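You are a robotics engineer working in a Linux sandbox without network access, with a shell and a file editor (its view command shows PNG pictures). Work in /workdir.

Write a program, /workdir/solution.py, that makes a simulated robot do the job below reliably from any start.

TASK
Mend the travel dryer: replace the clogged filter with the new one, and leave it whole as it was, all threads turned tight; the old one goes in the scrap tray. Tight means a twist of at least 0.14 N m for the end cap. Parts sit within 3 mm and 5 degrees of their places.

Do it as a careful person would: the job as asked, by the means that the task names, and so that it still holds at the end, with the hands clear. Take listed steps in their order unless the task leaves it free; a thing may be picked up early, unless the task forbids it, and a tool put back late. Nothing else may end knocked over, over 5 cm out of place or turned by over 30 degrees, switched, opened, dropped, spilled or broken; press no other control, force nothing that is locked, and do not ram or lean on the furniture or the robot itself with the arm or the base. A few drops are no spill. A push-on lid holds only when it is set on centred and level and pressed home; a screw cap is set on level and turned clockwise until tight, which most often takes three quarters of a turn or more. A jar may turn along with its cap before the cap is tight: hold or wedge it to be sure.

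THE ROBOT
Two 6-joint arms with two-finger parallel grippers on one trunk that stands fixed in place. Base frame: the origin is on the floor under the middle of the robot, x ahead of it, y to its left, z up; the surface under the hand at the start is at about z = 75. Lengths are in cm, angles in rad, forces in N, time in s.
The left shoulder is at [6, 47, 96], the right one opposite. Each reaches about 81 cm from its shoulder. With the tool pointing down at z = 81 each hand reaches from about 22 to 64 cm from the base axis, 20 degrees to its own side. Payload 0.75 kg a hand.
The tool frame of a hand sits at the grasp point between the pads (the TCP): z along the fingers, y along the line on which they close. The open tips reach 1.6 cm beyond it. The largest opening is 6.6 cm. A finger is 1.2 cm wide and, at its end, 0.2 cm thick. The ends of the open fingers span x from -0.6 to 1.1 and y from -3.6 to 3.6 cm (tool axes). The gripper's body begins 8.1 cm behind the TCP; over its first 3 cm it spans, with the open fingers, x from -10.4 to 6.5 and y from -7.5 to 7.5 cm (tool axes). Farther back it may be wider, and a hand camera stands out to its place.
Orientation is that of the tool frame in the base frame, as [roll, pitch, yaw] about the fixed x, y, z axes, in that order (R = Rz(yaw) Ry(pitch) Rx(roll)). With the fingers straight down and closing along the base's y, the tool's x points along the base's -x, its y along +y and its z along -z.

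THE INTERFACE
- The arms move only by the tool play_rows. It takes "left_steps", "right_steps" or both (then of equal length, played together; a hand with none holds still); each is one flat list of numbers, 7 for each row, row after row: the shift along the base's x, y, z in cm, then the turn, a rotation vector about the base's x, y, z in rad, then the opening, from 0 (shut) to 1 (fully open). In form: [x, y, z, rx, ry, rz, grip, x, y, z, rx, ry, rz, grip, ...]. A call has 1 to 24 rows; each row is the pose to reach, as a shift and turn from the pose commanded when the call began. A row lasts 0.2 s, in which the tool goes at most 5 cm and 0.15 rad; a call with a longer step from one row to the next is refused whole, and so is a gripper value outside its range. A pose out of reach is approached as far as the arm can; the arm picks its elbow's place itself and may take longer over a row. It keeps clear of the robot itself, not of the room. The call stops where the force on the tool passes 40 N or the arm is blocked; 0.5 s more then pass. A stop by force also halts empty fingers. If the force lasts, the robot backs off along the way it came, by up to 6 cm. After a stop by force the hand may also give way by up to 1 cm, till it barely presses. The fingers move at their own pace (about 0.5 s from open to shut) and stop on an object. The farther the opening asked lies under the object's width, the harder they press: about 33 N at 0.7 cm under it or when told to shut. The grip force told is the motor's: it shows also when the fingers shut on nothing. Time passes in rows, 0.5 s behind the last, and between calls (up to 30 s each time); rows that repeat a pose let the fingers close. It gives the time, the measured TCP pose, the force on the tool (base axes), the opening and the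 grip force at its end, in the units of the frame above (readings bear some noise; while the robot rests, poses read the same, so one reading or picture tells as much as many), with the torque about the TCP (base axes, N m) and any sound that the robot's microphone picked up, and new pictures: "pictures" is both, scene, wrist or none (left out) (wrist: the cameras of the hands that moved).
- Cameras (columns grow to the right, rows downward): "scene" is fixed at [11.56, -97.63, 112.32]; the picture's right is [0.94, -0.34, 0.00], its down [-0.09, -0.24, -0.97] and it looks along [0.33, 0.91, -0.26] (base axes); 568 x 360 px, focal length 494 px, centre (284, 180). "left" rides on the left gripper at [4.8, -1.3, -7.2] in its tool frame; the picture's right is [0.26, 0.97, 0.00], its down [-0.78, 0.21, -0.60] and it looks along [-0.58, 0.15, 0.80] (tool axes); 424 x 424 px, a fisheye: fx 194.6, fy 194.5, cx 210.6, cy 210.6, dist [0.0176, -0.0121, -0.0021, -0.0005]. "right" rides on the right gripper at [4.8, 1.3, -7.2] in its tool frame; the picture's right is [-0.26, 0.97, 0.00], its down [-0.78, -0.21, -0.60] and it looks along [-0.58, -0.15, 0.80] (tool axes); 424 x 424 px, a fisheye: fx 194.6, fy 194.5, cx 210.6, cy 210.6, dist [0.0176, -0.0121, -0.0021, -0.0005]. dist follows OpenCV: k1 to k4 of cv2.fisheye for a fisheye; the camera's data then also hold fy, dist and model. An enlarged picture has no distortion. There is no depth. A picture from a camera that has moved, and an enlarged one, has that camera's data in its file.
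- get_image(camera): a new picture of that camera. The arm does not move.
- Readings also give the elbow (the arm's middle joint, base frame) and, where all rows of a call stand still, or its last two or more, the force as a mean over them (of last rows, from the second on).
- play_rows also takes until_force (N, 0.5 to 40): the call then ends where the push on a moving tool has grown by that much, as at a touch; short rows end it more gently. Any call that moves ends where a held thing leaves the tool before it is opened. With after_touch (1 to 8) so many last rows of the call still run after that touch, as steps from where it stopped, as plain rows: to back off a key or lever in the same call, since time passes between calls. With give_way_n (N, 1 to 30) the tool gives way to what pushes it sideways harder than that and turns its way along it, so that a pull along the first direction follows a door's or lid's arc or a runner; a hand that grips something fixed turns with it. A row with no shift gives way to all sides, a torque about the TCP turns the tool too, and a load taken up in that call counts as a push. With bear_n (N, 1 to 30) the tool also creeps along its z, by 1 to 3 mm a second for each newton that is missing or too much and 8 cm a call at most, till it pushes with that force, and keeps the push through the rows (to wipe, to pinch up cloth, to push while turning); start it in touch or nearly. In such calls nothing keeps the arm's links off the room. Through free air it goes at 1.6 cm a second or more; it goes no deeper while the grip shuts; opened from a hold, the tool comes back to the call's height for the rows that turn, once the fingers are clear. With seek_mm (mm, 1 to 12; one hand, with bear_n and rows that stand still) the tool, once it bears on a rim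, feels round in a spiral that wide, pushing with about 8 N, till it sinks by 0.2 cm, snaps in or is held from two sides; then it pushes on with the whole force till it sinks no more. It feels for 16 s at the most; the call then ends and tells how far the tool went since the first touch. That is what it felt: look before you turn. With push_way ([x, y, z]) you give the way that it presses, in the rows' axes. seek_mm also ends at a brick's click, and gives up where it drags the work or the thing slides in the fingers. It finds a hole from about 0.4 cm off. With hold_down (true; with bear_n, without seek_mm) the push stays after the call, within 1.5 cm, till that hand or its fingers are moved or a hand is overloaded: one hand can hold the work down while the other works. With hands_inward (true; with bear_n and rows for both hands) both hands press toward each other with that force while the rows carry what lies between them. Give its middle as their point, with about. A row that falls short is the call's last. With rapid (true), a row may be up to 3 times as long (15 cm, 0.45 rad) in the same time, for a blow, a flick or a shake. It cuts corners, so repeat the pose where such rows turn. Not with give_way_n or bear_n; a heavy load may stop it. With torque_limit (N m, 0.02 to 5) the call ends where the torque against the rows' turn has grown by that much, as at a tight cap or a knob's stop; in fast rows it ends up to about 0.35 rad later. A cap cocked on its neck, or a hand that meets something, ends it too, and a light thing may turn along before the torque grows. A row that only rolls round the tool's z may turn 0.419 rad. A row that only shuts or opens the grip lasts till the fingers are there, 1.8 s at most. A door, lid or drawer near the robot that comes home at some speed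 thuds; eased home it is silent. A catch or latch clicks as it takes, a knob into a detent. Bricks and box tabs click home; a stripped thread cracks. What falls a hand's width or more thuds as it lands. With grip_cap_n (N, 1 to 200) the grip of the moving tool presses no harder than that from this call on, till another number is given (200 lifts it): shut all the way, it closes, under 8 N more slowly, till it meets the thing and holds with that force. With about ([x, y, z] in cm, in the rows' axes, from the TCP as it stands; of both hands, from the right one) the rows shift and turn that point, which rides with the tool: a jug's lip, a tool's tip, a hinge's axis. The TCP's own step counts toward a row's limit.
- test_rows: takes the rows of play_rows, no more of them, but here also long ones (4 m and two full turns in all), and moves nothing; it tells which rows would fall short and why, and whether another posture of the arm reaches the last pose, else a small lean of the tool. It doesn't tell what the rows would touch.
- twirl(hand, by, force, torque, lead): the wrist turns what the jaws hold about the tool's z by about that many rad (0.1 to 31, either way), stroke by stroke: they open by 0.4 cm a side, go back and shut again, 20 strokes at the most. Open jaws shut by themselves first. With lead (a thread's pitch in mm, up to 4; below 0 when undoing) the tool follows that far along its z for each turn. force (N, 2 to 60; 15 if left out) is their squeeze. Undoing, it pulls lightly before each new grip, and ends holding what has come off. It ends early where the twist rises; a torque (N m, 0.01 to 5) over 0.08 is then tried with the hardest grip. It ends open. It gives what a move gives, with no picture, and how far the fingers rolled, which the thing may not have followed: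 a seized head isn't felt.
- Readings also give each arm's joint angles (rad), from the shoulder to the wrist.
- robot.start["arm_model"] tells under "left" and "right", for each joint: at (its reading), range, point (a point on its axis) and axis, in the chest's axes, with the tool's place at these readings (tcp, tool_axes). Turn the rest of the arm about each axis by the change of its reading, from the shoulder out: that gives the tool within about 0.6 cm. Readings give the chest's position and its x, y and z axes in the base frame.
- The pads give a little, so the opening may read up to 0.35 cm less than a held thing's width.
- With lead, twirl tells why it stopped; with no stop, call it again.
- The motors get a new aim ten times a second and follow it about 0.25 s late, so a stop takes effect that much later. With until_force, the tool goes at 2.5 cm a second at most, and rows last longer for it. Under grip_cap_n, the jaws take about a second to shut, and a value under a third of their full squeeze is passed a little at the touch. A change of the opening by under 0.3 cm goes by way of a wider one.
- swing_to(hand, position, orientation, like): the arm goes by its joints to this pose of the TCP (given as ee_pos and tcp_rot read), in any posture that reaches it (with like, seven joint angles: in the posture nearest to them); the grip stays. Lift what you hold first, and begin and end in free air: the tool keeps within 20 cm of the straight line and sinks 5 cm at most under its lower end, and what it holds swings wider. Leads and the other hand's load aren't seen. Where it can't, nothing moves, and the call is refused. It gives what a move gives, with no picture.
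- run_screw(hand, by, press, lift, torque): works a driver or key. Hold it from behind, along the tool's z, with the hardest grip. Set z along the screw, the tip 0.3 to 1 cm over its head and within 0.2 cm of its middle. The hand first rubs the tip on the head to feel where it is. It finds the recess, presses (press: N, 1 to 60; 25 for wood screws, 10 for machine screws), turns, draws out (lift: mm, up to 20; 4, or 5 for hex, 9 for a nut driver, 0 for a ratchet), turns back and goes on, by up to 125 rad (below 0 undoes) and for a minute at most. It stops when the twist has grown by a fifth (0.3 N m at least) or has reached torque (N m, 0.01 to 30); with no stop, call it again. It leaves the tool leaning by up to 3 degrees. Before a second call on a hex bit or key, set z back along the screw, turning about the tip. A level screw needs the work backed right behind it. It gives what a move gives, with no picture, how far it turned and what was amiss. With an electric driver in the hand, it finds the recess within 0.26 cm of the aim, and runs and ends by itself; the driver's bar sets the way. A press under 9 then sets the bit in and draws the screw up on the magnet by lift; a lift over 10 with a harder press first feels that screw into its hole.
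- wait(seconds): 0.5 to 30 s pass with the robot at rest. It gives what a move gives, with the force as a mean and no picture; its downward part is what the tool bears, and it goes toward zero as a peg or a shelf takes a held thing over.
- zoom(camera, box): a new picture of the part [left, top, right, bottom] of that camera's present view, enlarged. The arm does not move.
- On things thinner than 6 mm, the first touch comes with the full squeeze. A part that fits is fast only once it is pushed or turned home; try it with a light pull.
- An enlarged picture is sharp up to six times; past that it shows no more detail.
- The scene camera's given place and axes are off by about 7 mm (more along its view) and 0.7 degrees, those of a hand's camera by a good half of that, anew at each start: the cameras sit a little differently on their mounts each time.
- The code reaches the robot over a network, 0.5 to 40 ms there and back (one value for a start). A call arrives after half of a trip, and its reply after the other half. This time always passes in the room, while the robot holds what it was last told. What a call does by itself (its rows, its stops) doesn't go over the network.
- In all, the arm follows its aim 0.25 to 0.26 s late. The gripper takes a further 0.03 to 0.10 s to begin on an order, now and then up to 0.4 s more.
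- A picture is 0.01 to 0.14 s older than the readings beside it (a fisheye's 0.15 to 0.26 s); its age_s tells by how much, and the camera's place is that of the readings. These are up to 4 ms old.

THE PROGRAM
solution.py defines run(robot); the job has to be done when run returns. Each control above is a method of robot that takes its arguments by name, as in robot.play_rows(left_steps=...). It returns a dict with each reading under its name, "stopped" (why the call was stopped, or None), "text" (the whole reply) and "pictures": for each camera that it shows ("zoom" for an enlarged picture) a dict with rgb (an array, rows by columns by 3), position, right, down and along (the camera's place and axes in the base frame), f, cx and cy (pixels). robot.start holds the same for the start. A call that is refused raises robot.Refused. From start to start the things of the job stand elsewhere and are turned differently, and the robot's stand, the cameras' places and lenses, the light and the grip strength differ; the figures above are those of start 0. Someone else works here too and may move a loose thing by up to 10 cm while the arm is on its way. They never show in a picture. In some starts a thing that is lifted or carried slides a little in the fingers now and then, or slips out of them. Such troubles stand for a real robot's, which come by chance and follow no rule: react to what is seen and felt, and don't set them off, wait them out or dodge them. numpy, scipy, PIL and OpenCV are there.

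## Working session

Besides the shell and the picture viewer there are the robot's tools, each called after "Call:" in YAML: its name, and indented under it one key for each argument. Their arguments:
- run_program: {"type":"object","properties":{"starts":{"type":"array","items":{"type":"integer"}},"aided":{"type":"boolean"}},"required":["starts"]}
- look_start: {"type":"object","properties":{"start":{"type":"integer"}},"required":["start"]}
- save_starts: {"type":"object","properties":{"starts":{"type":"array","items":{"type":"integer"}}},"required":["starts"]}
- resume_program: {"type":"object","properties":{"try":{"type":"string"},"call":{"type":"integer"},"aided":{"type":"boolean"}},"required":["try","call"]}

Start 0 reads:
time: 0.0
left_ee_pos: [26.26, 12.34, 111.72]
left_tcp_rot: [3.126, -0.009, 3.138]
left_force: [0.7, -0.9, 0.0]
left_torque: [0.0, 0.02, 0.01]
left_gripper_width: 6.62
left_gripper_force: 0.0
left_joint angles: [1.042, 0.187, 0.0, 1.138, 0.0, 1.836, 1.038]
left_elbow: [11.77, 37.22, 124.38]
right_ee_pos: [26.97, -10.4, 106.38]
right_tcp_rot: [-3.122, -0.01, -3.138]
right_force: [0.3, -0.3, -0.5]
right_torque: [0.02, 0.0, 0.01]
right_gripper_width: 6.62
right_gripper_force: 0.1
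right_joint angles: [1.051, 0.234, 0.0, 1.251, 0.002, 1.679, 1.047]
right_elbow: [12.28, -35.95, 123.67]
chest position: [-0.0, -0.0, 95.98]
chest axes: [[1.0, -0.0002, 0.0], [0.0002, 1.0, 0.0], [0.0, 0.0, 1.0]]
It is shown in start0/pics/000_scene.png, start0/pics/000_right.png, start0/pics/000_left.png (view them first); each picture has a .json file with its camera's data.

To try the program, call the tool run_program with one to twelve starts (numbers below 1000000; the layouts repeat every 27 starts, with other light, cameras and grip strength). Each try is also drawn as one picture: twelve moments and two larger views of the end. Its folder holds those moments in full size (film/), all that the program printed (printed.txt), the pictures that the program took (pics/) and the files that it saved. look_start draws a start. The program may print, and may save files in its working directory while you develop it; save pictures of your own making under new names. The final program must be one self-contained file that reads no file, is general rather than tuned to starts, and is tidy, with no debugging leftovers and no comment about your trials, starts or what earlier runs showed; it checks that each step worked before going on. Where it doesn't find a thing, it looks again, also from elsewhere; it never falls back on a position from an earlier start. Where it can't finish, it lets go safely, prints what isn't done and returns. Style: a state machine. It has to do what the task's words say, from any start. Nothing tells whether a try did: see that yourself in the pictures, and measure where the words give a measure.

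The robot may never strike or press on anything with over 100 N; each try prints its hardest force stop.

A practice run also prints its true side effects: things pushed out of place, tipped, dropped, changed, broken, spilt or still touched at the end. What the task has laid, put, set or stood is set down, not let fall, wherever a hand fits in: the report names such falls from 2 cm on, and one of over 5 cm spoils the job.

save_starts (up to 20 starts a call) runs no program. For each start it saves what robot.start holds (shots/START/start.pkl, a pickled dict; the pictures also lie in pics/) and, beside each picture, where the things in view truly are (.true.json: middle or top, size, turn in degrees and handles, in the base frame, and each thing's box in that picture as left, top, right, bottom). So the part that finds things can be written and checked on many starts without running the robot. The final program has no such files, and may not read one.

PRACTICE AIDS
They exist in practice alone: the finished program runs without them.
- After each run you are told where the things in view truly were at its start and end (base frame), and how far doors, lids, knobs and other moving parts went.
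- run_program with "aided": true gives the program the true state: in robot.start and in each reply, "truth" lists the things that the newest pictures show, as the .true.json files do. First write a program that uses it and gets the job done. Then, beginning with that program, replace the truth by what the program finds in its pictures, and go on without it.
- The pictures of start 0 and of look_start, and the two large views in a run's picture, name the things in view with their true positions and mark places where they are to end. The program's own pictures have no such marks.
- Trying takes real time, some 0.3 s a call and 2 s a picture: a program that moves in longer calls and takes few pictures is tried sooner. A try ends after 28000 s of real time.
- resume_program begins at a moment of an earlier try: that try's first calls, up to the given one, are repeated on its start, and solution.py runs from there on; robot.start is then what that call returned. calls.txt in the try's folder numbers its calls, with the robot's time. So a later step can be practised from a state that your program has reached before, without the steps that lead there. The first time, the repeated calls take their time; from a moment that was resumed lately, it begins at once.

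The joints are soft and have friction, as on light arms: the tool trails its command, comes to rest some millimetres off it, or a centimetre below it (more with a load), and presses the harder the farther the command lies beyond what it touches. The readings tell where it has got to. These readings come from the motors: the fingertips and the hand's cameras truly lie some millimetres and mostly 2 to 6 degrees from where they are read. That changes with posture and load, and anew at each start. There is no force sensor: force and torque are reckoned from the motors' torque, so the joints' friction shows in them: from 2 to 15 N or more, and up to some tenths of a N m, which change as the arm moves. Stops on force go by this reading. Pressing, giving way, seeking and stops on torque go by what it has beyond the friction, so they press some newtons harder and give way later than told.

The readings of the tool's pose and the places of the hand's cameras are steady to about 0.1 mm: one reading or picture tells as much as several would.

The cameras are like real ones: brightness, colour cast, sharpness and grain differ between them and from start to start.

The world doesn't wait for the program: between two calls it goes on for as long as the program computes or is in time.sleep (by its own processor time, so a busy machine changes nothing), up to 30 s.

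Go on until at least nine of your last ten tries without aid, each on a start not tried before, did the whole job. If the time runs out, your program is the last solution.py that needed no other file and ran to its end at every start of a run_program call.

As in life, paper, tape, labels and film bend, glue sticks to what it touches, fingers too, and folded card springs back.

```bash
cd /workdir; ls -laR . | head -50; cat start0/pics/*.json; nproc; free -g
```

```text
.:
total 16
drwxr-xr-x  4 agent agent 4096 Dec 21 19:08 .
drwxr-xr-x 22 root  root  4096 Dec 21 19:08 ..
drwxr-xr-x  2 agent agent 4096 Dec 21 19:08 pics
drwxr-xr-x  3 agent agent 4096 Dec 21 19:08 start0

./pics:
total 8
drwxr-xr-x 2 agent agent 4096 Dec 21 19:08 .
drwxr-xr-x 4 agent agent 4096 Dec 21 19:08 ..

./start0:
total 12
drwxr-xr-x 3 agent agent 4096 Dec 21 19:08 .
drwxr-xr-x 4 agent agent 4096 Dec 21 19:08 ..
drwxr-xr-x 2 agent agent 4096 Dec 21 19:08 pics

./start0/pics:
total 716
drwxr-xr-x 2 agent agent   4096 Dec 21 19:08 .
drwxr-xr-x 3 agent agent   4096 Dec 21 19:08 ..
-rw-r--r-- 1 agent agent    272 Jan  1  1970 000_left.json
-rw-r--r-- 1 agent agent 215464 Jan  1  1970 000_left.png
-rw-r--r-- 1 agent agent    276 Jan  1  1970 000_right.json
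-rw-r--r-- 1 agent agent 216825 Jan  1  1970 000_right.png
-rw-r--r-- 1 agent agent    197 Jan  1  1970 000_scene.json
-rw-r--r-- 1 agent agent 275511 Jan  1  1970 000_scene.png
{"position": [21.65, 11.02, 118.96], "right": [-0.2527, 0.9674, 0.018], "down": [0.7805, 0.1929, 0.5947], "along": [0.5719, 0.1642, -0.8038], "f": 194.6, "cx": 210.6, "cy": 210.6, "fy": 194.5, "dist": [0.0176, -0.0121, -0.0021, -0.0005], "model": "fisheye", "age_s": 0.23}{"position": [22.23, -9.13, 113.58], "right": [0.2528, 0.9673, -0.0203], "down": [0.7824, -0.1921, 0.5924], "along": [0.5692, -0.1656, -0.8054], "f": 194.6, "cx": 210.6, "cy": 210.6, "fy": 194.5, "dist": [0.0176, -0.0121, -0.0021, -0.0005], "model": "fisheye", "age_s": 0.235}{"position": [11.56, -97.63, 112.32], "right": [0.9414, -0.3374, 0.0], "down": [-0.0875, -0.2441, -0.9658], "along": [0.3258, 0.9092, -0.2594], "f": 494.5, "cx": 284.0, "cy": 180.0, "age_s": 0.142}2
               total        used        free      shared  buff/cache   available
Mem:               3           0           3           0           0           3
Swap:              0           0           0
```

View /workdir/start0/pics/000_scene.png

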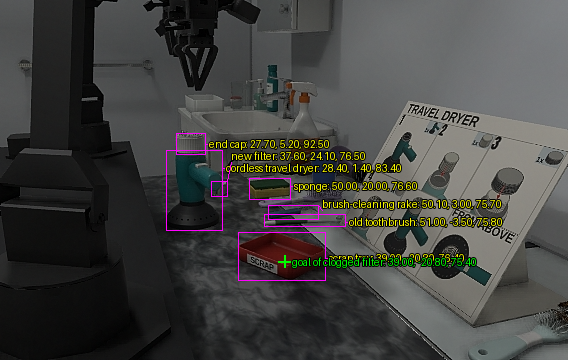

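View /workdir/start0/pics/000_right.png

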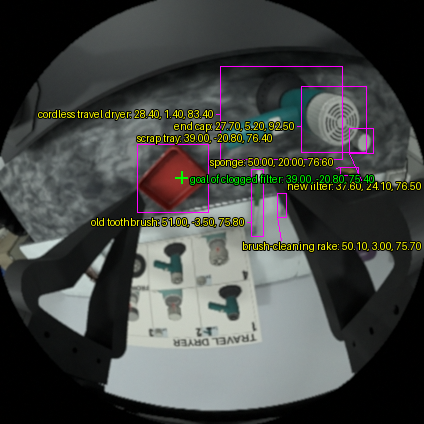

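View /workdir/start0/pics/000_left.png

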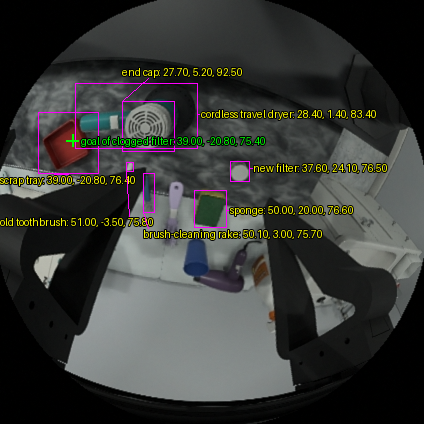

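Call:
save_starts:
  starts: [0,1,2,3,4,5,6,7,8,9,10,11,12,13,14,15,16,17,18,19]

```text
shots/0: start.pkl, pics/000_scene.true.json, pics/000_right.true.json, pics/000_left.true.json
shots/1: start.pkl, pics/000_scene.true.json, pics/000_right.true.json, pics/000_left.true.json
shots/2: start.pkl, pics/000_scene.true.json, pics/000_right.true.json, pics/000_left.true.json
shots/3: start.pkl, pics/000_scene.true.json, pics/000_right.true.json, pics/000_left.true.json
shots/4: start.pkl, pics/000_scene.true.json, pics/000_right.true.json, pics/000_left.true.json
shots/5: start.pkl, pics/000_scene.true.json, pics/000_right.true.json, pics/000_left.true.json
shots/6: start.pkl, pics/000_scene.true.json, pics/000_right.true.json, pics/000_left.true.json
shots/7: start.pkl, pics/000_scene.true.json, pics/000_right.true.json, pics/000_left.true.json
shots/8: start.pkl, pics/000_scene.true.json, pics/000_right.true.json, pics/000_left.true.json
shots/9: start.pkl, pics/000_scene.true.json, pics/000_right.true.json, pics/000_left.true.json
shots/10: start.pkl, pics/000_scene.true.json, pics/000_right.true.json, pics/000_left.true.json
shots/11: start.pkl, pics/000_scene.true.json, pics/000_right.true.json, pics/000_left.true.json
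shots/12: start.pkl, pics/000_scene.true.json, pics/000_right.true.json, pics/000_left.true.json
shots/13: start.pkl, pics/000_scene.true.json, pics/000_right.true.json, pics/000_left.true.json
shots/14: start.pkl, pics/000_scene.true.json, pics/000_right.true.json, pics/000_left.true.json
shots/15: start.pkl, pics/000_scene.true.json, pics/000_right.true.json, pics/000_left.true.json
shots/16: start.pkl, pics/000_scene.true.json, pics/000_right.true.json, pics/000_left.true.json
shots/17: start.pkl, pics/000_scene.true.json, pics/000_right.true.json, pics/000_left.true.json
shots/18: start.pkl, pics/000_scene.true.json, pics/000_right.true.json, pics/000_left.true.json
shots/19: start.pkl, pics/000_scene.true.json, pics/000_right.true.json, pics/000_left.true.json
```

Call:
save_starts:
  starts: [20,21,22,23,24,25,26]

```text
shots/20: start.pkl, pics/000_scene.true.json, pics/000_right.true.json, pics/000_left.true.json
shots/21: start.pkl, pics/000_scene.true.json, pics/000_right.true.json, pics/000_left.true.json
shots/22: start.pkl, pics/000_scene.true.json, pics/000_right.true.json, pics/000_left.true.json
shots/23: start.pkl, pics/000_scene.true.json, pics/000_right.true.json, pics/000_left.true.json
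shots/24: start.pkl, pics/000_scene.true.json, pics/000_right.true.json, pics/000_left.true.json
shots/25: start.pkl, pics/000_scene.true.json, pics/000_right.true.json, pics/000_left.true.json
shots/26: start.pkl, pics/000_scene.true.json, pics/000_right.true.json, pics/000_left.true.json
```

```bash
cd /workdir; ls shots/0 shots/0/pics; cat shots/0/pics/000_scene.true.json; echo; python3 -c "
import pickle
s=pickle.load(open('shots/0/start.pkl','rb'))
for k,v in s.items():
    if k=='pictures':
        for c,p in v.items(): print(c,{a:(b if a!='rgb' else b.shape) for a,b in p.items()})
    else: print(k,':',v)
"; python3 -V; pip list 2>/dev/null
```

```text
shots/0:
pics
start.pkl

shots/0/pics:
000_left.json
000_left.png
000_left.true.json
000_right.json
000_right.png
000_right.true.json
000_scene.json
000_scene.png
000_scene.true.json
{"time_s": 0.0, "things": [{"name": "cordless travel dryer", "centre": [28.4, 1.4, 83.4], "size": [19.4, 11.6, 16.8], "yaw": -80.0, "tilt": 0, "foot_top_z": [75.0, 91.8], "box": [166, 150, 222, 230]}, {"name": "new filter", "centre": [37.6, 24.1, 76.5], "size": [4.2, 4.2, 3.0], "yaw": -123.0, "tilt": 0, "foot_top_z": [75.0, 78.0], "box": [211, 181, 227, 196]}, {"name": "end cap", "centre": [27.7, 5.2, 92.5], "size": [5.9, 5.9, 3.4], "yaw": -80.0, "tilt": 0, "foot_top_z": [90.8, 94.2], "box": [176, 133, 205, 154]}, {"name": "scrap tray", "top": [39.0, -20.8, 75.4], "size": [11.6, 8.6], "yaw": -61.0}, {"name": "scrap tray", "centre": [39.0, -20.8, 76.4], "size": [13.0, 10.0, 2.8], "yaw": -61.0, "tilt": 0, "foot_top_z": [75.0, 77.8], "box": [238, 232, 325, 280]}, {"name": "old toothbrush", "centre": [51.0, -3.5, 75.8], "size": [19.0, 1.5, 1.7], "yaw": -10.0, "tilt": 0, "foot_top_z": [75.0, 76.7], "handles": [[47.3, -2.9, 75.4]], "box": [264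, 214, 345, 226]}, {"name": "brush-cleaning rake", "centre": [50.1, 3.0, 75.7], "size": [12.2, 3.8, 1.4], "yaw": 10.0, "tilt": 0, "foot_top_z": [75.0, 76.4], "box": [268, 205, 318, 219]}, {"name": "sponge", "centre": [50.0, 20.0, 76.6], "corners": [[54.5, 17.0, 77.9], [54.5, 23.0, 75.3], [45.5, 23.0, 75.3], [45.5, 17.0, 75.3]], "top_z": 78.2, "box": [249, 178, 290, 199]}]}
stopped : None
text : time: 0.0
left_ee_pos: [26.26, 12.34, 111.72]
left_tcp_rot: [3.126, -0.009, 3.138]
left_force: [0.7, -0.9, 0.0]
left_torque: [0.0, 0.02, 0.01]
left_gripper_width: 6.62
left_gripper_force: 0.0
left_joint angles: [1.042, 0.187, 0.0, 1.138, 0.0, 1.836, 1.038]
left_elbow: [11.77, 37.22, 124.38]
right_ee_pos: [26.97, -10.4, 106.38]
right_tcp_rot: [-3.122, -0.01, -3.138]
right_force: [0.3, -0.3, -0.5]
right_torque: [0.02, 0.0, 0.01]
right_gripper_width: 6.62
right_gripper_force: 0.1
right_joint angles: [1.051, 0.234, 0.0, 1.251, 0.002, 1.679, 1.047]
right_elbow: [12.28, -35.95, 123.67]
chest position: [-0.0, -0.0, 95.98]
chest axes: [[1.0, -0.0002, 0.0], [0.0002, 1.0, 0.0], [0.0, 0.0, 1.0]]
time : 0.0
left_ee_pos : [26.26, 12.34, 111.72]
left_tcp_rot : [3.126, -0.009, 3.138]
left_force : [0.7, -0.9, 0.0]
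left_torque : [0.0, 0.02, 0.01]
left_gripper_width : 6.62
left_gripper_force : 0.0
left_joint angles : [1.042, 0.187, 0.0, 1.138, 0.0, 1.836, 1.038]
left_elbow : [11.77, 37.22, 124.38]
right_ee_pos : [26.97, -10.4, 106.38]
right_tcp_rot : [-3.122, -0.01, -3.138]
right_force : [0.3, -0.3, -0.5]
right_torque : [0.02, 0.0, 0.01]
right_gripper_width : 6.62
right_gripper_force : 0.1
right_joint angles : [1.051, 0.234, 0.0, 1.251, 0.002, 1.679, 1.047]
right_elbow : [12.28, -35.95, 123.67]
chest position : [-0.0, -0.0, 95.98]
chest axes : [[1.0, -0.0002, 0.0], [0.0002, 1.0, 0.0], [0.0, 0.0, 1.0]]
scene {'position': array([ 11.56, -97.63, 112.32]), 'right': array([ 0.9414, -0.3374,  0.    ]), 'down': array([-0.0875, -0.2441, -0.9658]), 'along': array([ 0.3258,  0.9092, -0.2594]), 'f': 494.5, 'cx': 284.0, 'cy': 180.0, 'age_s': 0.142, 'rgb': (360, 568, 3)}
right {'position': array([ 22.23,  -9.13, 113.58]), 'right': array([ 0.2528,  0.9673, -0.0203]), 'down': array([ 0.7824, -0.1921,  0.5924]), 'along': array([ 0.5692, -0.1656, -0.8054]), 'f': 194.6, 'cx': 210.6, 'cy': 210.6, 'fy': 194.5, 'dist': array([ 0.0176, -0.0121, -0.0021, -0.0005]), 'model': 'fisheye', 'age_s': 0.235, 'rgb': (424, 424, 3)}
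left {'position': array([ 21.65,  11.02, 118.96]), 'right': array([-0.2527,  0.9674,  0.018 ]), 'down': array([0.7805, 0.1929, 0.5947]), 'along': array([ 0.5719,  0.1642, -0.8038]), 'f': 194.6, 'cx': 210.6, 'cy': 210.6, 'fy': 194.5, 'dist': array([ 0.0176, -0.0121, -0.0021, -0.0005]), 'model': 'fisheye', 'age_s': 0.23, 'rgb': (424, 424, 3)}
arm_model : {'left': {'at': [1.04179, 0.18605, 0.0, 1.13813, -0.00017, 1.83521, 1.0376], 'range': [[-3.05433, 3.05433], [-1.81514, 1.22173], [0.0, 0.0], [0.03491, 3.10669], [-3.05433, 3.05433], [-1.8326, 2.19911], [-3.05433, 3.05433]], 'point': [[6.0, 47.0, -4.81], [6.0, 47.0, 0.0], [6.0, 47.0, 0.0], [11.75, 37.16, 28.38], [21.54, 20.41, 33.26], [26.44, 12.04, 35.7], [26.34, 12.2, 25.23]], 'axis': [[0.0, 0.0, -1.0], [0.8633, 0.5046, 0.0], [0.0, 0.0, 0.0], [0.8633, 0.5046, 0.0], [-0.4894, 0.8372, -0.244], [0.8633, 0.5047, 0.0001], [0.0089, -0.0155, 0.9998]], 'slides': [False, False, False, False, False, False, False], 'tcp': [26.27, 12.35, 15.73], 'tool_axes': [[-1.0, 0.0033, 0.0082], [0.0035, 0.9999, 0.0155], [-0.0081, 0.0155, -0.9998]]}, 'right': {'at': [1.05051, 0.2344, 0.0, 1.25088, 0.00087, 1.67883, 1.04667], 'range': [[-3.05433, 3.05433], [-1.81514, 1.22173], [0.0, 0.0], [0.03491, 3.10669], [-3.05433, 3.05433], [-1.8326, 2.19911], [-3.05433, 3.05433]], 'point': [[6.0, -47.0, -4.8], [6.0, -47.0, 0.0], [6.0, -47.0, 0.0], [12.34, -35.93, 27.8], [22.25, -18.64, 29.5], [27.2, -9.99, 30.36], [27.08, -10.19, 19.88]], 'axis': [[0.0, 0.0, 1.0], [-0.8677, 0.4971, 0.0], [0.0, 0.0, 0.0], [-0.8677, 0.4971, 0.0], [0.4953, 0.8645, 0.0854], [-0.8677, 0.497, 0.0009], [-0.012, -0.0191, -0.9997]], 'slides': [False, False, False, False, False, False, False], 'tcp': [26.97, -10.37, 10.39], 'tool_axes': [[-0.9999, -0.003, 0.0113], [-0.0033, 0.9998, -0.0191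], [-0.0112, -0.0191, -0.9998]]}}
Python 3.13.15
```

```bash
cd /workdir; python3 -c "
import json,pickle
for i in range(27):
    d={}
    for c in ['scene','left','right']:
        t=json.load(open(f'shots/{i}/pics/000_{c}.true.json'))
        if isinstance(t,dict): t=t.get('things',t)
        for o in t: d[o['name']]=o
    print(i)
    for k,o in d.items(): print('   ',{a:b for a,b in o.items() if a!='box'})
" | head -120
```

```text
0
    {'name': 'cordless travel dryer', 'centre': [28.4, 1.4, 83.4], 'size': [19.4, 11.6, 16.8], 'yaw': -80.0, 'tilt': 0, 'foot_top_z': [75.0, 91.8]}
    {'name': 'new filter', 'centre': [37.6, 24.1, 76.5], 'size': [4.2, 4.2, 3.0], 'yaw': -123.0, 'tilt': 0, 'foot_top_z': [75.0, 78.0]}
    {'name': 'end cap', 'centre': [27.7, 5.2, 92.5], 'size': [5.9, 5.9, 3.4], 'yaw': -80.0, 'tilt': 0, 'foot_top_z': [90.8, 94.2]}
    {'name': 'scrap tray', 'centre': [39.0, -20.8, 76.4], 'size': [13.0, 10.0, 2.8], 'yaw': -61.0, 'tilt': 0, 'foot_top_z': [75.0, 77.8]}
    {'name': 'old toothbrush', 'centre': [51.0, -3.5, 75.8], 'size': [19.0, 1.5, 1.7], 'yaw': -10.0, 'tilt': 0, 'foot_top_z': [75.0, 76.7], 'handles': [[47.3, -2.9, 75.4]]}
    {'name': 'brush-cleaning rake', 'centre': [50.1, 3.0, 75.7], 'size': [12.2, 3.8, 1.4], 'yaw': 10.0, 'tilt': 0, 'foot_top_z': [75.0, 76.4]}
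    {'name': 'sponge', 'centre': [50.0, 20.0, 76.6], 'corners': [[54.5, 17.0, 77.9], [54.5, 23.0, 75.3], [45.5, 23.0, 75.3], [45.5, 17.0, 75.3]], 'top_z': 78.2}
1
    {'name': 'cordless travel dryer', 'centre': [29.1, -0.6, 83.4], 'size': [19.4, 11.6, 16.8], 'yaw': -128.0, 'tilt': 0, 'foot_top_z': [75.0, 91.8]}
    {'name': 'new filter', 'centre': [26.1, 15.6, 76.5], 'size': [4.2, 4.2, 3.0], 'yaw': -76.0, 'tilt': 0, 'foot_top_z': [75.0, 78.0]}
    {'name': 'end cap', 'centre': [31.5, 2.5, 92.5], 'size': [5.9, 5.9, 3.4], 'yaw': -128.0, 'tilt': 0, 'foot_top_z': [90.8, 94.2]}
    {'name': 'scrap tray', 'centre': [31.1, -22.4, 76.4], 'size': [13.0, 10.0, 2.8], 'yaw': -68.0, 'tilt': 0, 'foot_top_z': [75.0, 77.8]}
    {'name': 'brush-cleaning rake', 'centre': [50.1, 3.0, 75.7], 'size': [12.2, 3.8, 1.4], 'yaw': 10.0, 'tilt': 0, 'foot_top_z': [75.0, 76.4]}
    {'name': 'sponge', 'centre': [50.0, 20.0, 76.6], 'corners': [[54.5, 17.0, 77.9], [54.5, 23.0, 75.3], [45.5, 23.0, 75.3], [45.5, 17.0, 75.3]], 'top_z': 78.2}
    {'name': 'old toothbrush', 'centre': [51.0, -3.5, 75.8], 'size': [19.0, 1.5, 1.7], 'yaw': -10.0, 'tilt': 0, 'foot_top_z': [75.0, 76.7], 'handles': [[47.3, -2.9, 75.4]]}
2
    {'name': 'cordless travel dryer', 'centre': [31.8, 2.6, 83.4], 'size': [19.4, 11.6, 16.8], 'yaw': -101.0, 'tilt': 0, 'foot_top_z': [75.0, 91.8]}
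    {'name': 'new filter', 'centre': [40.5, 24.9, 76.5], 'size': [4.2, 4.2, 3.0], 'yaw': 145.0, 'tilt': 0, 'foot_top_z': [75.0, 78.0]}
    {'name': 'end cap', 'centre': [32.5, 6.5, 92.5], 'size': [5.9, 5.9, 3.4], 'yaw': -101.0, 'tilt': 0, 'foot_top_z': [90.8, 94.2]}
    {'name': 'scrap tray', 'centre': [35.5, -21.3, 76.4], 'size': [13.0, 10.0, 2.8], 'yaw': -122.0, 'tilt': 0, 'foot_top_z': [75.0, 77.8]}
    {'name': 'sponge', 'centre': [50.0, 20.0, 76.6], 'corners': [[54.5, 17.0, 77.9], [54.5, 23.0, 75.3], [45.5, 23.0, 75.3], [45.5, 17.0, 75.3]], 'top_z': 78.2}
    {'name': 'old toothbrush', 'centre': [51.0, -3.5, 75.8], 'size': [19.0, 1.5, 1.7], 'yaw': -10.0, 'tilt': 0, 'foot_top_z': [75.0, 76.7], 'handles': [[47.3, -2.9, 75.4]]}
    {'name': 'brush-cleaning rake', 'centre': [50.1, 3.0, 75.7], 'size': [12.2, 3.8, 1.4], 'yaw': 10.0, 'tilt': 0, 'foot_top_z': [75.0, 76.4]}
    {'name': 'lilac hairbrush', 'centre': [55.6, 11.0, 76.4], 'size': [22.4, 4.8, 2.9], 'yaw': 3.0, 'tilt': 0, 'foot_top_z': [75.0, 77.9]}
    {'name': 'hair dryer plug', 'centre': [52.8, 42.5, 79.1], 'size': [3.6, 4.0, 4.1], 'yaw': -90.0, 'tilt': 0, 'foot_top_z': [77.0, 81.1]}
    {'name': 'plastic cup', 'centre': [65.5, 20.0, 80.0], 'size': [7.4, 7.2, 10.0], 'yaw': -90.0, 'tilt': 0, 'foot_top_z': [75.0, 85.0]}
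3
    {'name': 'cordless travel dryer', 'centre': [28.7, -2.5, 83.4], 'size': [19.4, 11.6, 16.8], 'yaw': -131.0, 'tilt': 0, 'foot_top_z': [75.0, 91.8]}
    {'name': 'new filter', 'centre': [37.1, 15.0, 76.5], 'size': [4.2, 4.2, 3.0], 'yaw': 44.0, 'tilt': 0, 'foot_top_z': [75.0, 78.0]}
    {'name': 'end cap', 'centre': [31.3, 0.4, 92.5], 'size': [5.9, 5.9, 3.4], 'yaw': -131.0, 'tilt': 0, 'foot_top_z': [90.8, 94.2]}
    {'name': 'scrap tray', 'centre': [31.5, -26.4, 76.4], 'size': [13.0, 10.0, 2.8], 'yaw': -114.0, 'tilt': 0, 'foot_top_z': [75.0, 77.8]}
    {'name': 'old toothbrush', 'centre': [51.0, -3.5, 75.8], 'size': [19.0, 1.5, 1.7], 'yaw': -10.0, 'tilt': 0, 'foot_top_z': [75.0, 76.7], 'handles': [[47.3, -2.9, 75.4]]}
    {'name': 'brush-cleaning rake', 'centre': [50.1, 3.0, 75.7], 'size': [12.2, 3.8, 1.4], 'yaw': 10.0, 'tilt': 0, 'foot_top_z': [75.0, 76.4]}
    {'name': 'sponge', 'centre': [50.0, 20.0, 76.6], 'corners': [[54.5, 17.0, 77.9], [54.5, 23.0, 75.3], [45.5, 23.0, 75.3], [45.5, 17.0, 75.3]], 'top_z': 78.2}
    {'name': 'dryer leaflet', 'centre': [66.5, -28.5, 88.3], 'size': [42.0, 19.3, 26.5], 'yaw': -90.0, 'tilt': 0, 'foot_top_z': [75.0, 101.5]}
4
    {'name': 'cordless travel dryer', 'centre': [33.2, 4.5, 83.4], 'size': [19.4, 11.6, 16.8], 'yaw': -66.0, 'tilt': 0, 'foot_top_z': [75.0, 91.8]}
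    {'name': 'new filter', 'centre': [37.3, 31.8, 76.5], 'size': [4.2, 4.2, 3.0], 'yaw': 52.0, 'tilt': 0, 'foot_top_z': [75.0, 78.0]}
    {'name': 'end cap', 'centre': [31.6, 8.1, 92.5], 'size': [5.9, 5.9, 3.4], 'yaw': -66.0, 'tilt': 0, 'foot_top_z': [90.8, 94.2]}
    {'name': 'scrap tray', 'centre': [47.2, -17.0, 76.4], 'size': [13.0, 10.0, 2.8], 'yaw': -77.0, 'tilt': 0, 'foot_top_z': [75.0, 77.8]}
    {'name': 'sponge', 'centre': [55.0, 25.0, 76.6], 'corners': [[59.5, 22.0, 77.9], [59.5, 28.0, 75.3], [50.5, 28.0, 75.3], [50.5, 22.0, 75.3]], 'top_z': 78.2}
    {'name': 'brush-cleaning rake', 'centre': [55.1, 8.0, 75.7], 'size': [12.2, 3.8, 1.4], 'yaw': 10.0, 'tilt': 0, 'foot_top_z': [75.0, 76.4]}
    {'name': 'old toothbrush', 'centre': [56.0, 1.5, 75.8], 'size': [19.0, 1.5, 1.7], 'yaw': -10.0, 'tilt': 0, 'foot_top_z': [75.0, 76.7], 'handles': [[52.3, 2.1, 75.4]]}
    {'name': 'lilac hairbrush', 'centre': [60.6, 16.0, 76.4], 'size': [22.4, 4.8, 2.9], 'yaw': 3.0, 'tilt': 0, 'foot_top_z': [75.0, 77.9]}
5
    {'name': 'cordless travel dryer', 'centre': [32.9, 7.0, 83.4], 'size': [19.4, 11.6, 16.8], 'yaw': -39.0, 'tilt': 0, 'foot_top_z': [75.0, 91.8]}
    {'name': 'new filter', 'centre': [30.6, 21.7, 76.5], 'size': [4.2, 4.2, 3.0], 'yaw': -97.0, 'tilt': 0, 'foot_top_z': [75.0, 78.0]}
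    {'name': 'end cap', 'centre': [29.9, 9.5, 92.5], 'size': [5.9, 5.9, 3.4], 'yaw': -39.0, 'tilt': 0, 'foot_top_z': [90.8, 94.2]}
    {'name': 'scrap tray', 'centre': [30.5, -14.8, 76.4], 'size': [13.0, 10.0, 2.8], 'yaw': -75.0, 'tilt': 0, 'foot_top_z': [75.0, 77.8]}
    {'name': 'old toothbrush', 'centre': [56.0, 6.5, 75.8], 'size': [19.0, 1.5, 1.7], 'yaw': -10.0, 'tilt': 0, 'foot_top_z': [75.0, 76.7], 'handles': [[52.3, 7.1, 75.4]]}
    {'name': 'brush-cleaning rake', 'centre': [55.1, 13.0, 75.7], 'size': [12.2, 3.8, 1.4], 'yaw': 10.0, 'tilt': 0, 'foot_top_z': [75.0, 76.4]}
6
    {'name': 'cordless travel dryer', 'centre': [33.0, 9.4, 83.4], 'size': [19.4, 11.6, 16.8], 'yaw': -96.0, 'tilt': 0, 'foot_top_z': [75.0, 91.8]}
    {'name': 'new filter', 'centre': [38.8, 30.1, 76.5], 'size': [4.2, 4.2, 3.0], 'yaw': 75.0, 'tilt': 0, 'foot_top_z': [75.0, 78.0]}
    {'name': 'end cap', 'centre': [33.4, 13.3, 92.5], 'size': [5.9, 5.9, 3.4], 'yaw': -96.0, 'tilt': 0, 'foot_top_z': [90.8, 94.2]}
    {'name': 'scrap tray', 'centre': [31.2, -14.6, 76.4], 'size': [13.0, 10.0, 2.8], 'yaw': -80.0, 'tilt': 0, 'foot_top_z': [75.0, 77.8]}
    {'name': 'old toothbrush', 'centre': [51.0, 1.5, 75.8], 'size': [19.0, 1.5, 1.7], 'yaw': -10.0, 'tilt': 0, 'foot_top_z': [75.0, 76.7], 'handles': [[47.3, 2.1, 75.4]]}
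    {'name': 'brush-cleaning rake', 'centre': [50.1, 8.0, 75.7], 'size': [12.2, 3.8, 1.4], 'yaw': 10.0, 'tilt': 0, 'foot_top_z': [75.0, 76.4]}
    {'name': 'sponge', 'centre': [50.0, 25.0, 76.6], 'corners': [[54.5, 22.0, 77.9], [54.5, 28.0, 75.3], [45.5, 28.0, 75.3], [45.5, 22.0, 75.3]], 'top_z': 78.2}
    {'name': 'spray bottle trigger', 'centre': [65.3, 49.5, 97.5], 'handles': [[64.6, 49.5, 97.0]], 'moves': 'turns', 'axis': [0.0, -1.0, 0.0], 'pivot': [65.7, 49.5, 99.8], 'now': -0.0, 'shut_open': [0.0, 20.0]}
7
    {'name': 'cordless travel dryer', 'centre': [27.2, -5.5, 83.4], 'size': [19.4, 11.6, 16.8], 'yaw': -74.0, 'tilt': 0, 'foot_top_z': [75.0, 91.8]}
    {'name': 'new filter', 'centre': [29.4, 9.8, 76.5], 'size': [4.2, 4.2, 3.0], 'yaw': -176.0, 'tilt': 0, 'foot_top_z': [75.0, 78.0]}
    {'name': 'end cap', 'centre': [26.1, -1.7, 92.5], 'size': [5.9, 5.9, 3.4], 'yaw': -74.0, 'tilt': 0, 'foot_top_z': [90.8, 94.2]}
    {'name': 'scrap tray', 'centre': [31.3, -28.3, 76.4], 'size': [13.0, 10.0, 2.8], 'yaw': -118.0, 'tilt': 0, 'foot_top_z': [75.0, 77.8]}
    {'name': 'old toothbrush', 'centre': [51.0, -8.5, 75.8], 'size': [19.0, 1.5, 1.7], 'yaw': -10.0, 'tilt': 0, 'foot_top_z': [75.0, 76.7], 'handles': [[47.3, -7.9, 75.4]]}
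    {'name': 'brush-cleaning rake', 'centre': [50.1, -2.0, 75.7], 'size': [12.2, 3.8, 1.4], 'yaw': 10.0, 'tilt': 0, 'foot_top_z': [75.0, 76.4]}
    {'name': 'sponge', 'centre': [50.0, 15.0, 76.6], 'corners': [[54.5, 12.0, 77.9], [54.5, 18.0, 75.3], [45.5, 18.0, 75.3], [45.5, 12.0, 75.3]], 'top_z': 78.2}
8
    {'name': 'cordless travel dryer', 'centre': [35.3, 5.1, 83.4], 'size': [19.4, 11.6, 16.8], 'yaw': -96.0, 'tilt': 0, 'foot_top_z': [75.0, 91.8]}
    {'name': 'new filter', 'centre': [31.2, 22.5, 76.5], 'size': [4.2, 4.2, 3.0], 'yaw': -141.0, 'tilt': 0, 'foot_top_z': [75.0, 78.0]}
    {'name': 'end cap', 'centre': [35.7, 9.0, 92.5], 'size': [5.9, 5.9, 3.4], 'yaw': -96.0, 'tilt': 0, 'foot_top_z': [90.8, 94.2]}
    {'name': 'scrap tray', 'centre': [43.1, -17.6, 76.4], 'size': [13.0, 10.0, 2.8], 'yaw': -104.0, 'tilt': 0, 'foot_top_z': [75.0, 77.8]}
    {'name': 'sponge', 'centre': [55.0, 25.0, 76.6], 'corners': [[59.5, 22.0, 77.9], [59.5, 28.0, 75.3], [50.5, 28.0, 75.3], [50.5, 22.0, 75.3]], 'top_z': 78.2}
    {'name': 'brush-cleaning rake', 'centre': [55.1, 8.0, 75.7], 'size': [12.2, 3.8, 1.4], 'yaw': 10.0, 'tilt': 0, 'foot_top_z': [75.0, 76.4]}
    {'name': 'lilac hairbrush', 'centre': [60.6, 16.0, 76.4], 'size': [22.4, 4.8, 2.9], 'yaw': 3.0, 'tilt': 0, 'foot_top_z': [75.0, 77.9]}
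    {'name': 'hair dryer plug', 'centre': [57.8, 47.5, 79.1], 'size': [3.6, 4.0, 4.1], 'yaw': -90.0, 'tilt': 0, 'foot_top_z': [77.0, 81.1]}
    {'name': 'old toothbrush', 'centre': [56.0, 1.5, 75.8], 'size': [19.0, 1.5, 1.7], 'yaw': -10.0, 'tilt': 0, 'foot_top_z': [75.0, 76.7], 'handles': [[52.3, 2.1, 75.4]]}
    {'name': 'plastic cup', 'centre': [70.5, 25.0, 80.0], 'size': [7.4, 7.2, 10.0], 'yaw': -90.0, 'tilt': 0, 'foot_top_z': [75.0, 85.0]}
    {'name': 'spray bottle trigger', 'centre': [70.3, 49.5, 97.5], 'handles': [[69.7, 49.5, 97.0]], 'moves': 'turns', 'axis': [0.0, -1.0, 0.0], 'pivot': [70.8, 49.5, 99.8], 'now': -0.0, 'shut_open': [0.0, 20.0]}
9
    {'name': 'cordless travel dryer', 'centre': [33.3, 10.9, 83.4], 'size': [19.4, 11.6, 16.8], 'yaw': -145.0, 'tilt': 0, 'foot_top_z': [75.0, 91.8]}
    {'name': 'new filter', 'centre': [36.3, 34.1, 76.5], 'size': [4.2, 4.2, 3.0], 'yaw': -113.0, 'tilt': 0, 'foot_top_z': [75.0, 78.0]}
    {'name': 'end cap', 'centre': [36.5, 13.1, 92.5], 'size': [5.9, 5.9, 3.4], 'yaw': -145.0, 'tilt': 0, 'foot_top_z': [90.8, 94.2]}
    {'name': 'scrap tray', 'top': [46.0, -10.0, 75.4], 'size': [11.6, 8.6], 'yaw': -68.0}
    {'name': 'mint hairbrush', 'centre': [67.6, -44.8, 76.4], 'size': [22.4, 4.8, 2.9], 'yaw': 6.0, 'tilt': 0, 'foot_top_z': [75.0, 77.9]}
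    {'name': 'pink hairbrush', 'centre': [67.9, -56.8, 76.4], 'size': [22.4, 4.8, 2.9], 'yaw': -5.0, 'tilt': 0, 'foot_top_z': [75.0, 77.9]}
    {'name': 'top right table drawer', 'centre': [40.6, -54.4, 61.9], 'handles': [[20.8, -54.4, 65.9]], 'moves': 'slides', 'axis': [-1.0, 0.0, 0.0], 'now': 0.0, 'shut_open': [0.0, 34.4]}
    {'name': 'sponge', 'centre': [55.0, 30.0, 76.6], 'corners': [[59.5, 27.0, 77.9], [59.5, 33.0, 75.3], [50.5, 33.0, 75.3], [50.5, 27.0, 75.3]], 'top_z': 78.2}
    {'name': 'long hair tangle', 'centre': [72.4, -56.7, 78.2], 'corners': [[74.9, -55.9, 77.8], [74.4, -55.5, 78.1], [70.0, -56.8, 78.2], [70.7, -58.2, 78.1]], 'top_z': 78.7}
    {'name': 'round hair tangle', 'centre': [75.6, -43.8, 78.2], 'corners': [[77.2, -43.7, 78.2], [75.5, -42.2, 77.9], [73.7, -43.2, 78.2], [75.2, -45.8, 77.8]], 'top_z': 78.8}
    {'name': 'brush-cleaning rake', 'centre': [55.1, 13.0, 75.7], 'size': [12.2, 3.8, 1.4], 'yaw': 10.0, 'tilt': 0, 'foot_top_z': [75.0, 76.4]}
10
    {'name': 'cordless travel dryer', 'centre': [27.8, 8.2, 83.4], 'size': [19.4, 11.6, 16.8], 'yaw': -107.0, 'tilt': 0, 'foot_top_z': [75.0, 91.8]}
    {'name': 'new filter', 'centre': [32.3, 32.4, 76.5], 'size': [4.2, 4.2, 3.0], 'yaw': 8.0, 'tilt': 0, 'foot_top_z': [75.0, 78.0]}
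    {'name': 'end cap', 'centre': [29.0, 11.9, 92.5], 'size': [5.9, 5.9, 3.4], 'yaw': -107.0, 'tilt': 0, 'foot_top_z': [90.8, 94.2]}
    {'name': 'scrap tray', 'centre': [30.5, -16.0, 76.4], 'size': [13.0, 10.0, 2.8], 'yaw': -85.0, 'tilt': 0, 'foot_top_z': [75.0, 77.8]}
    {'name': 'mint hairbrush', 'centre': [62.6, -44.8, 76.4], 'size': [22.4, 4.8, 2.9], 'yaw': 6.0, 'tilt': 0, 'foot_top_z': [75.0, 77.9]}
    {'name': 'flat hair tangle', 'centre': [66.7, -44.5, 78.2], 'corners': [[66.9, -45.9, 78.0], [66.9, -43.4, 78.2], [66.3, -43.2, 78.1], [66.4, -45.9, 77.9]], 'top_z': 78.6}
    {'name': 'pink hairbrush', 'centre': [62.9, -56.8, 76.4], 'size': [22.4, 4.8, 2.9], 'yaw': -5.0, 'tilt': 0, 'foot_top_z': [75.0, 77.9]}
    {'name': 'long hair tangle', 'centre': [67.4, -56.7, 78.2], 'corners': [[69.9, -55.9, 77.8], [69.4, -55.5, 78.1], [65.0, -56.8, 78.2], [65.7, -58.2, 78.1]], 'top_z': 78.7}
    {'name': 'round hair tangle', 'centre': [70.6, -43.8, 78.2], 'corners': [[72.2, -43.7, 78.2], [70.5, -42.2, 77.9], [68.7, -43.2, 78.2], [70.2, -45.8, 77.8]], 'top_z': 78.8}
    {'name': 'small hair tangle', 'centre': [71.6, -57.6, 78.2], 'corners': [[72.3, -56.2, 78.0], [71.9, -56.1, 78.0], [70.8, -58.8, 78.0], [71.1, -59.0, 78.0]], 'top_z': 78.6}
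    {'name': 'dryer leaflet', 'centre': [66.5, -18.5, 88.3], 'size': [42.0, 19.3, 26.5], 'yaw': -90.0, 'tilt': 0, 'foot_top_z': [75.0, 101.5]}
    {'name': 'sponge', 'centre': [50.0, 30.0, 76.6], 'corners': [[54.5, 27.0, 77.9], [54.5, 33.0, 75.3], [45.5, 33.0, 75.3], [45.5, 27.0, 75.3]], 'top_z': 78.2}
11
    {'name': 'cordless travel dryer', 'centre': [25.3, 1.5, 83.4], 'size': [19.4, 11.6, 16.8], 'yaw': -84.0, 'tilt': 0, 'foot_top_z': [75.0, 91.8]}
    {'name': 'new filter', 'centre': [38.4, 3.2, 76.5], 'size': [4.2, 4.2, 3.0], 'yaw': -167.0, 'tilt': 0, 'foot_top_z': [75.0, 78.0]}
    {'name': 'end cap', 'centre': [24.9, 5.4, 92.5], 'size': [5.9, 5.9, 3.4], 'yaw': -84.0, 'tilt': 0, 'foot_top_z': [90.8, 94.2]}
    {'name': 'scrap tray', 'centre': [27.0, -20.1, 76.4], 'size': [13.0, 10.0, 2.8], 'yaw': -108.0, 'tilt': 0, 'foot_top_z': [75.0, 77.8]}
    {'name': 'sponge', 'centre': [50.0, 20.0, 76.6], 'corners': [[54.5, 17.0, 77.9], [54.5, 23.0, 75.3], [45.5, 23.0, 75.3], [45.5, 17.0, 75.3]], 'top_z': 78.2}
    {'name': 'old toothbrush', 'centre': [51.0, -3.5, 75.8], 'size': [19.0, 1.5, 1.7], 'yaw': -10.0, 'tilt': 0, 'foot_top_z': [75.0, 76.7], 'handles': [[47.3, -2.9, 75.4]]}
    {'name': 'brush-cleaning rake', 'centre': [50.1, 3.0, 75.7], 'size': [12.2, 3.8, 1.4], 'yaw': 10.0, 'tilt': 0, 'foot_top_z': [75.0, 76.4]}
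    {'name': 'lilac hairbrush', 'centre': [55.6, 11.0, 76.4], 'size': [22.4, 4.8, 2.9], 'yaw': 3.0, 'tilt': 0, 'foot_top_z': [75.0, 77.9]}
    {'name': 'dryer leaflet', 'centre': [66.5, -28.5, 88.3], 'size': [42.0, 19.3, 26.5], 'yaw': -90.0, 'tilt': 0, 'foot_top_z': [75.0, 101.5]}
    {'name': 'hair dryer plug', 'centre': [52.8, 42.5, 79.1], 'size': [3.6, 4.0, 4.1], 'yaw': -90.0, 'tilt': 0, 'foot_top_z': [77.0, 81.1]}
    {'name': 'plastic cup', 'centre': [65.5, 20.0, 80.0], 'size': [7.4, 7.2, 10.0], 'yaw': -90.0, 'tilt': 0, 'foot_top_z': [75.0, 85.0]}
12
    {'name': 'cordless travel dryer', 'centre': [27.0, 5.7, 83.4], 'size': [19.4, 11.6, 16.8], 'yaw': -90.0, 'tilt': 0, 'foot_top_z': [75.0, 91.8]}Traceback (most recent call last):
  File "<string>", line 10, in <module>
    for k,o in d.items(): print('   ',{a:b for a,b in o.items() if a!='box'})
                          ~~~~~^^^^^^^^^^^^^^^^^^^^^^^^^^^^^^^^^^^^^^^^^^^^^^
BrokenPipeError: [Errno 32] Broken pipe
```

```bash
cd /workdir; python3 -c "
import json,pickle
for i in range(27):
    d={}
    for c in ['scene','left','right']:
        t=json.load(open(f'shots/{i}/pics/000_{c}.true.json'))
        for o in t['things']:
            if 'centre' in o: d[o['name']]=o
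    s=pickle.load(open(f'shots/{i}/start.pkl','rb'))
    g=lambda n:(d[n]['centre'],d[n].get('yaw')) if n in d else None
    print(i,'cap',g('end cap'),'new',g('new filter'),'tray',g('scrap tray'),'L',s['left_ee_pos'],'R',s['right_ee_pos'], s['pictures']['scene']['position'], s['chest position'])
"
python3 -c "
from PIL import Image
ims=[Image.open(f'/workdir/shots/{i}/pics/000_scene.png') for i in range(12)]
W=Image.new('RGB',(568*3,360*4))
for i,m in enumerate(ims): W.paste(m,(568*(i%3),360*(i//3)))
W.save('/tmp/m.png')
"
```

```text
0 cap ([27.7, 5.2, 92.5], -80.0) new ([37.6, 24.1, 76.5], -123.0) tray ([39.0, -20.8, 76.4], -61.0) L [26.26, 12.34, 111.72] R [26.97, -10.4, 106.38] [ 11.56 -97.63 112.32] [-0.0, -0.0, 95.98]
1 cap ([31.5, 2.5, 92.5], -128.0) new ([26.1, 15.6, 76.5], -76.0) tray ([31.1, -22.4, 76.4], -68.0) L [27.1, 10.18, 110.44] R [26.38, -11.83, 110.59] [  6.54 -92.62 132.1 ] [-0.0, 0.01, 95.99]
2 cap ([32.5, 6.5, 92.5], -101.0) new ([40.5, 24.9, 76.5], 145.0) tray ([35.5, -21.3, 76.4], -122.0) L [31.63, 15.87, 106.38] R [28.23, -5.85, 106.28] [   8.5  -124.49  140.68] [0.01, 0.01, 96.01]
3 cap ([31.3, 0.4, 92.5], -131.0) new ([37.1, 15.0, 76.5], 44.0) tray ([31.5, -26.4, 76.4], -114.0) L [26.66, 11.44, 110.31] R [32.18, -14.54, 106.39] [-21.89  51.14 128.9 ] [-0.02, 0.02, 96.0]
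4 cap ([31.6, 8.1, 92.5], -66.0) new ([37.3, 31.8, 76.5], 52.0) tray ([47.2, -17.0, 76.4], -77.0) L [30.45, 18.06, 106.48] R [28.23, -5.61, 106.28] [ -77.12 -109.21  165.8 ] [-0.01, -0.01, 96.01]
5 cap ([29.9, 9.5, 92.5], -39.0) new ([30.6, 21.7, 76.5], -97.0) tray ([30.5, -14.8, 76.4], -75.0) L [27.62, 22.27, 113.96] R [28.63, -2.83, 106.2] [-27.38  55.3  123.22] [-0.0, 0.01, 96.0]
6 cap ([33.4, 13.3, 92.5], -96.0) new ([38.8, 30.1, 76.5], 75.0) tray ([31.2, -14.6, 76.4], -80.0) L [30.61, 28.66, 115.21] R [28.69, -2.4, 106.22] [ 20.41 -86.9  133.03] [-0.0, 0.01, 96.01]
7 cap ([26.1, -1.7, 92.5], -74.0) new ([29.4, 9.8, 76.5], -176.0) tray ([31.3, -28.3, 76.4], -118.0) L [27.23, 9.92, 109.53] R [31.27, -16.55, 106.5] [-17.7   50.94 131.2 ] [-0.0, -0.01, 96.0]
8 cap ([35.7, 9.0, 92.5], -96.0) new ([31.2, 22.5, 76.5], -141.0) tray ([43.1, -17.6, 76.4], -104.0) L [34.92, 22.95, 106.43] R [27.72, -7.99, 106.31] [ -2.86 -84.59 125.26] [0.0, -0.0, 96.02]
9 cap ([36.5, 13.1, 92.5], -145.0) new ([36.3, 34.1, 76.5], -113.0) tray None L [32.53, 26.41, 112.45] R [39.49, -47.14, 103.39] [ 13.44  77.81 127.66] [0.01, 0.0, 95.99]
10 cap ([29.0, 11.9, 92.5], -107.0) new ([32.3, 32.4, 76.5], 8.0) tray ([30.5, -16.0, 76.4], -85.0) L [27.2, 22.74, 114.09] R [39.48, -47.12, 103.43] [  5.28 -10.68 184.42] [-0.02, 0.0, 95.99]
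11 cap ([24.9, 5.4, 92.5], -84.0) new ([38.4, 3.2, 76.5], -167.0) tray ([27.0, -20.1, 76.4], -108.0) L [31.36, 16.47, 106.39] R [31.56, -15.77, 106.4] [  5.95 -97.51 119.64] [0.0, -0.01, 96.01]
12 cap ([27.0, 9.6, 92.5], -90.0) new ([30.2, 23.1, 76.5], -38.0) tray ([31.0, -22.8, 76.4], -127.0) L [33.24, 29.55, 106.55] R [27.96, -7.11, 106.29] [-36.83  56.08 118.93] [0.0, 0.02, 96.0]
13 cap ([30.0, 15.3, 92.5], -123.0) new ([28.5, 37.0, 76.5], -178.0) tray None L [29.16, 30.12, 118.64] R [39.47, -46.95, 103.41] [-12.45 110.51 136.5 ] [-0.01, 0.01, 96.0]
14 cap ([25.0, 10.4, 92.5], -85.0) new ([36.7, -1.4, 76.5], -111.0) tray ([38.2, -15.4, 76.4], -86.0) L [33.64, 24.95, 110.54] R [27.33, -9.42, 106.33] [  6.67 -86.97 134.36] [0.02, 0.01, 96.01]
15 cap ([26.0, 3.0, 92.5], -60.0) new ([26.9, 21.0, 76.5], -61.0) tray ([29.3, -26.8, 76.4], -64.0) L [27.08, 10.3, 109.05] R [31.67, -15.64, 106.37] [  8.16 -12.3  187.61] [-0.0, -0.01, 95.98]
16 cap ([36.1, 12.8, 92.5], -80.0) new ([41.3, 30.9, 76.5], -112.0) tray ([37.2, -11.5, 76.4], -103.0) L [34.15, 24.16, 106.47] R [39.47, -46.89, 103.4] [ -74.29 -117.4   148.4 ] [0.01, 0.0, 96.02]
17 cap ([28.3, 18.2, 92.5], -70.0) new ([27.0, 35.1, 76.5], 88.0) tray None L [30.28, 34.96, 111.57] R [39.43, -47.06, 103.39] [ -0.57  77.21 128.95] [-0.02, -0.0, 96.0]
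18 cap ([31.1, 7.6, 92.5], -88.0) new ([28.1, 21.0, 76.5], 20.0) tray ([31.6, -19.6, 76.4], -112.0) L [33.83, 24.69, 110.73] R [28.16, -6.25, 106.32] [ 13.31 -92.96 116.85] [-0.0, 0.0, 95.99]
19 cap ([36.6, 11.7, 92.5], -93.0) new ([41.4, 24.6, 76.5], -98.0) tray ([41.1, -17.7, 76.4], -61.0) L [29.94, 18.97, 109.5] R [28.66, -2.96, 106.25] [-49.46 -84.54 130.57] [0.0, -0.01, 96.02]
20 cap ([30.9, 15.6, 92.5], -77.0) new ([30.1, 30.8, 76.5], -141.0) tray ([34.5, -12.1, 76.4], -109.0) L [31.18, 27.93, 112.35] R [28.72, -1.55, 106.2] [-39.83 -89.99 139.73] [0.01, -0.0, 96.0]
21 cap ([31.8, 7.6, 92.5], -116.0) new ([27.1, 21.3, 76.5], -159.0) tray ([27.2, -17.5, 76.4], -57.0) L [32.63, 26.29, 111.43] R [28.35, -5.39, 106.28] [-52.29 -91.02 141.44] [0.01, 0.0, 96.0]
22 cap ([36.2, 10.3, 92.5], -104.0) new ([40.2, 25.7, 76.5], 86.0) tray ([35.9, -14.0, 76.4], -66.0) L [34.79, 23.21, 106.42] R [28.54, -4.0, 108.6] [-26.47 133.88 162.23] [-0.0, 0.0, 96.0]
23 cap ([32.8, 12.1, 92.5], -79.0) new ([36.6, 29.1, 76.5], -34.0) tray ([40.3, -22.3, 76.4], -103.0) L [34.45, 28.62, 111.66] R [28.29, -5.68, 109.04] [ -68.01 -130.14  134.9 ] [-0.01, -0.0, 96.0]
24 cap ([25.8, 13.4, 92.5], -104.0) new ([31.1, 28.7, 76.5], 22.0) tray ([34.7, -16.1, 76.4], -79.0) L [33.86, 36.47, 112.57] R [28.59, -3.18, 106.28] [ -65.05 -127.82  149.89] [-0.01, 0.01, 96.0]
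25 cap ([32.3, 13.3, 92.5], -86.0) new ([31.0, 28.5, 76.5], 12.0) tray ([35.3, -14.0, 76.4], -65.0) L [35.23, 32.32, 106.49] R [28.71, -2.12, 106.2] [  3.   -81.42 124.77] [0.01, 0.01, 96.0]
26 cap ([30.0, 16.1, 92.5], -55.0) new ([41.6, 40.0, 76.5], 177.0) tray ([33.9, -10.6, 76.4], -110.0) L [28.17, 31.03, 116.64] R [28.78, -0.63, 106.51] [-54.65  89.65 141.68] [-0.01, -0.0, 96.0]
```

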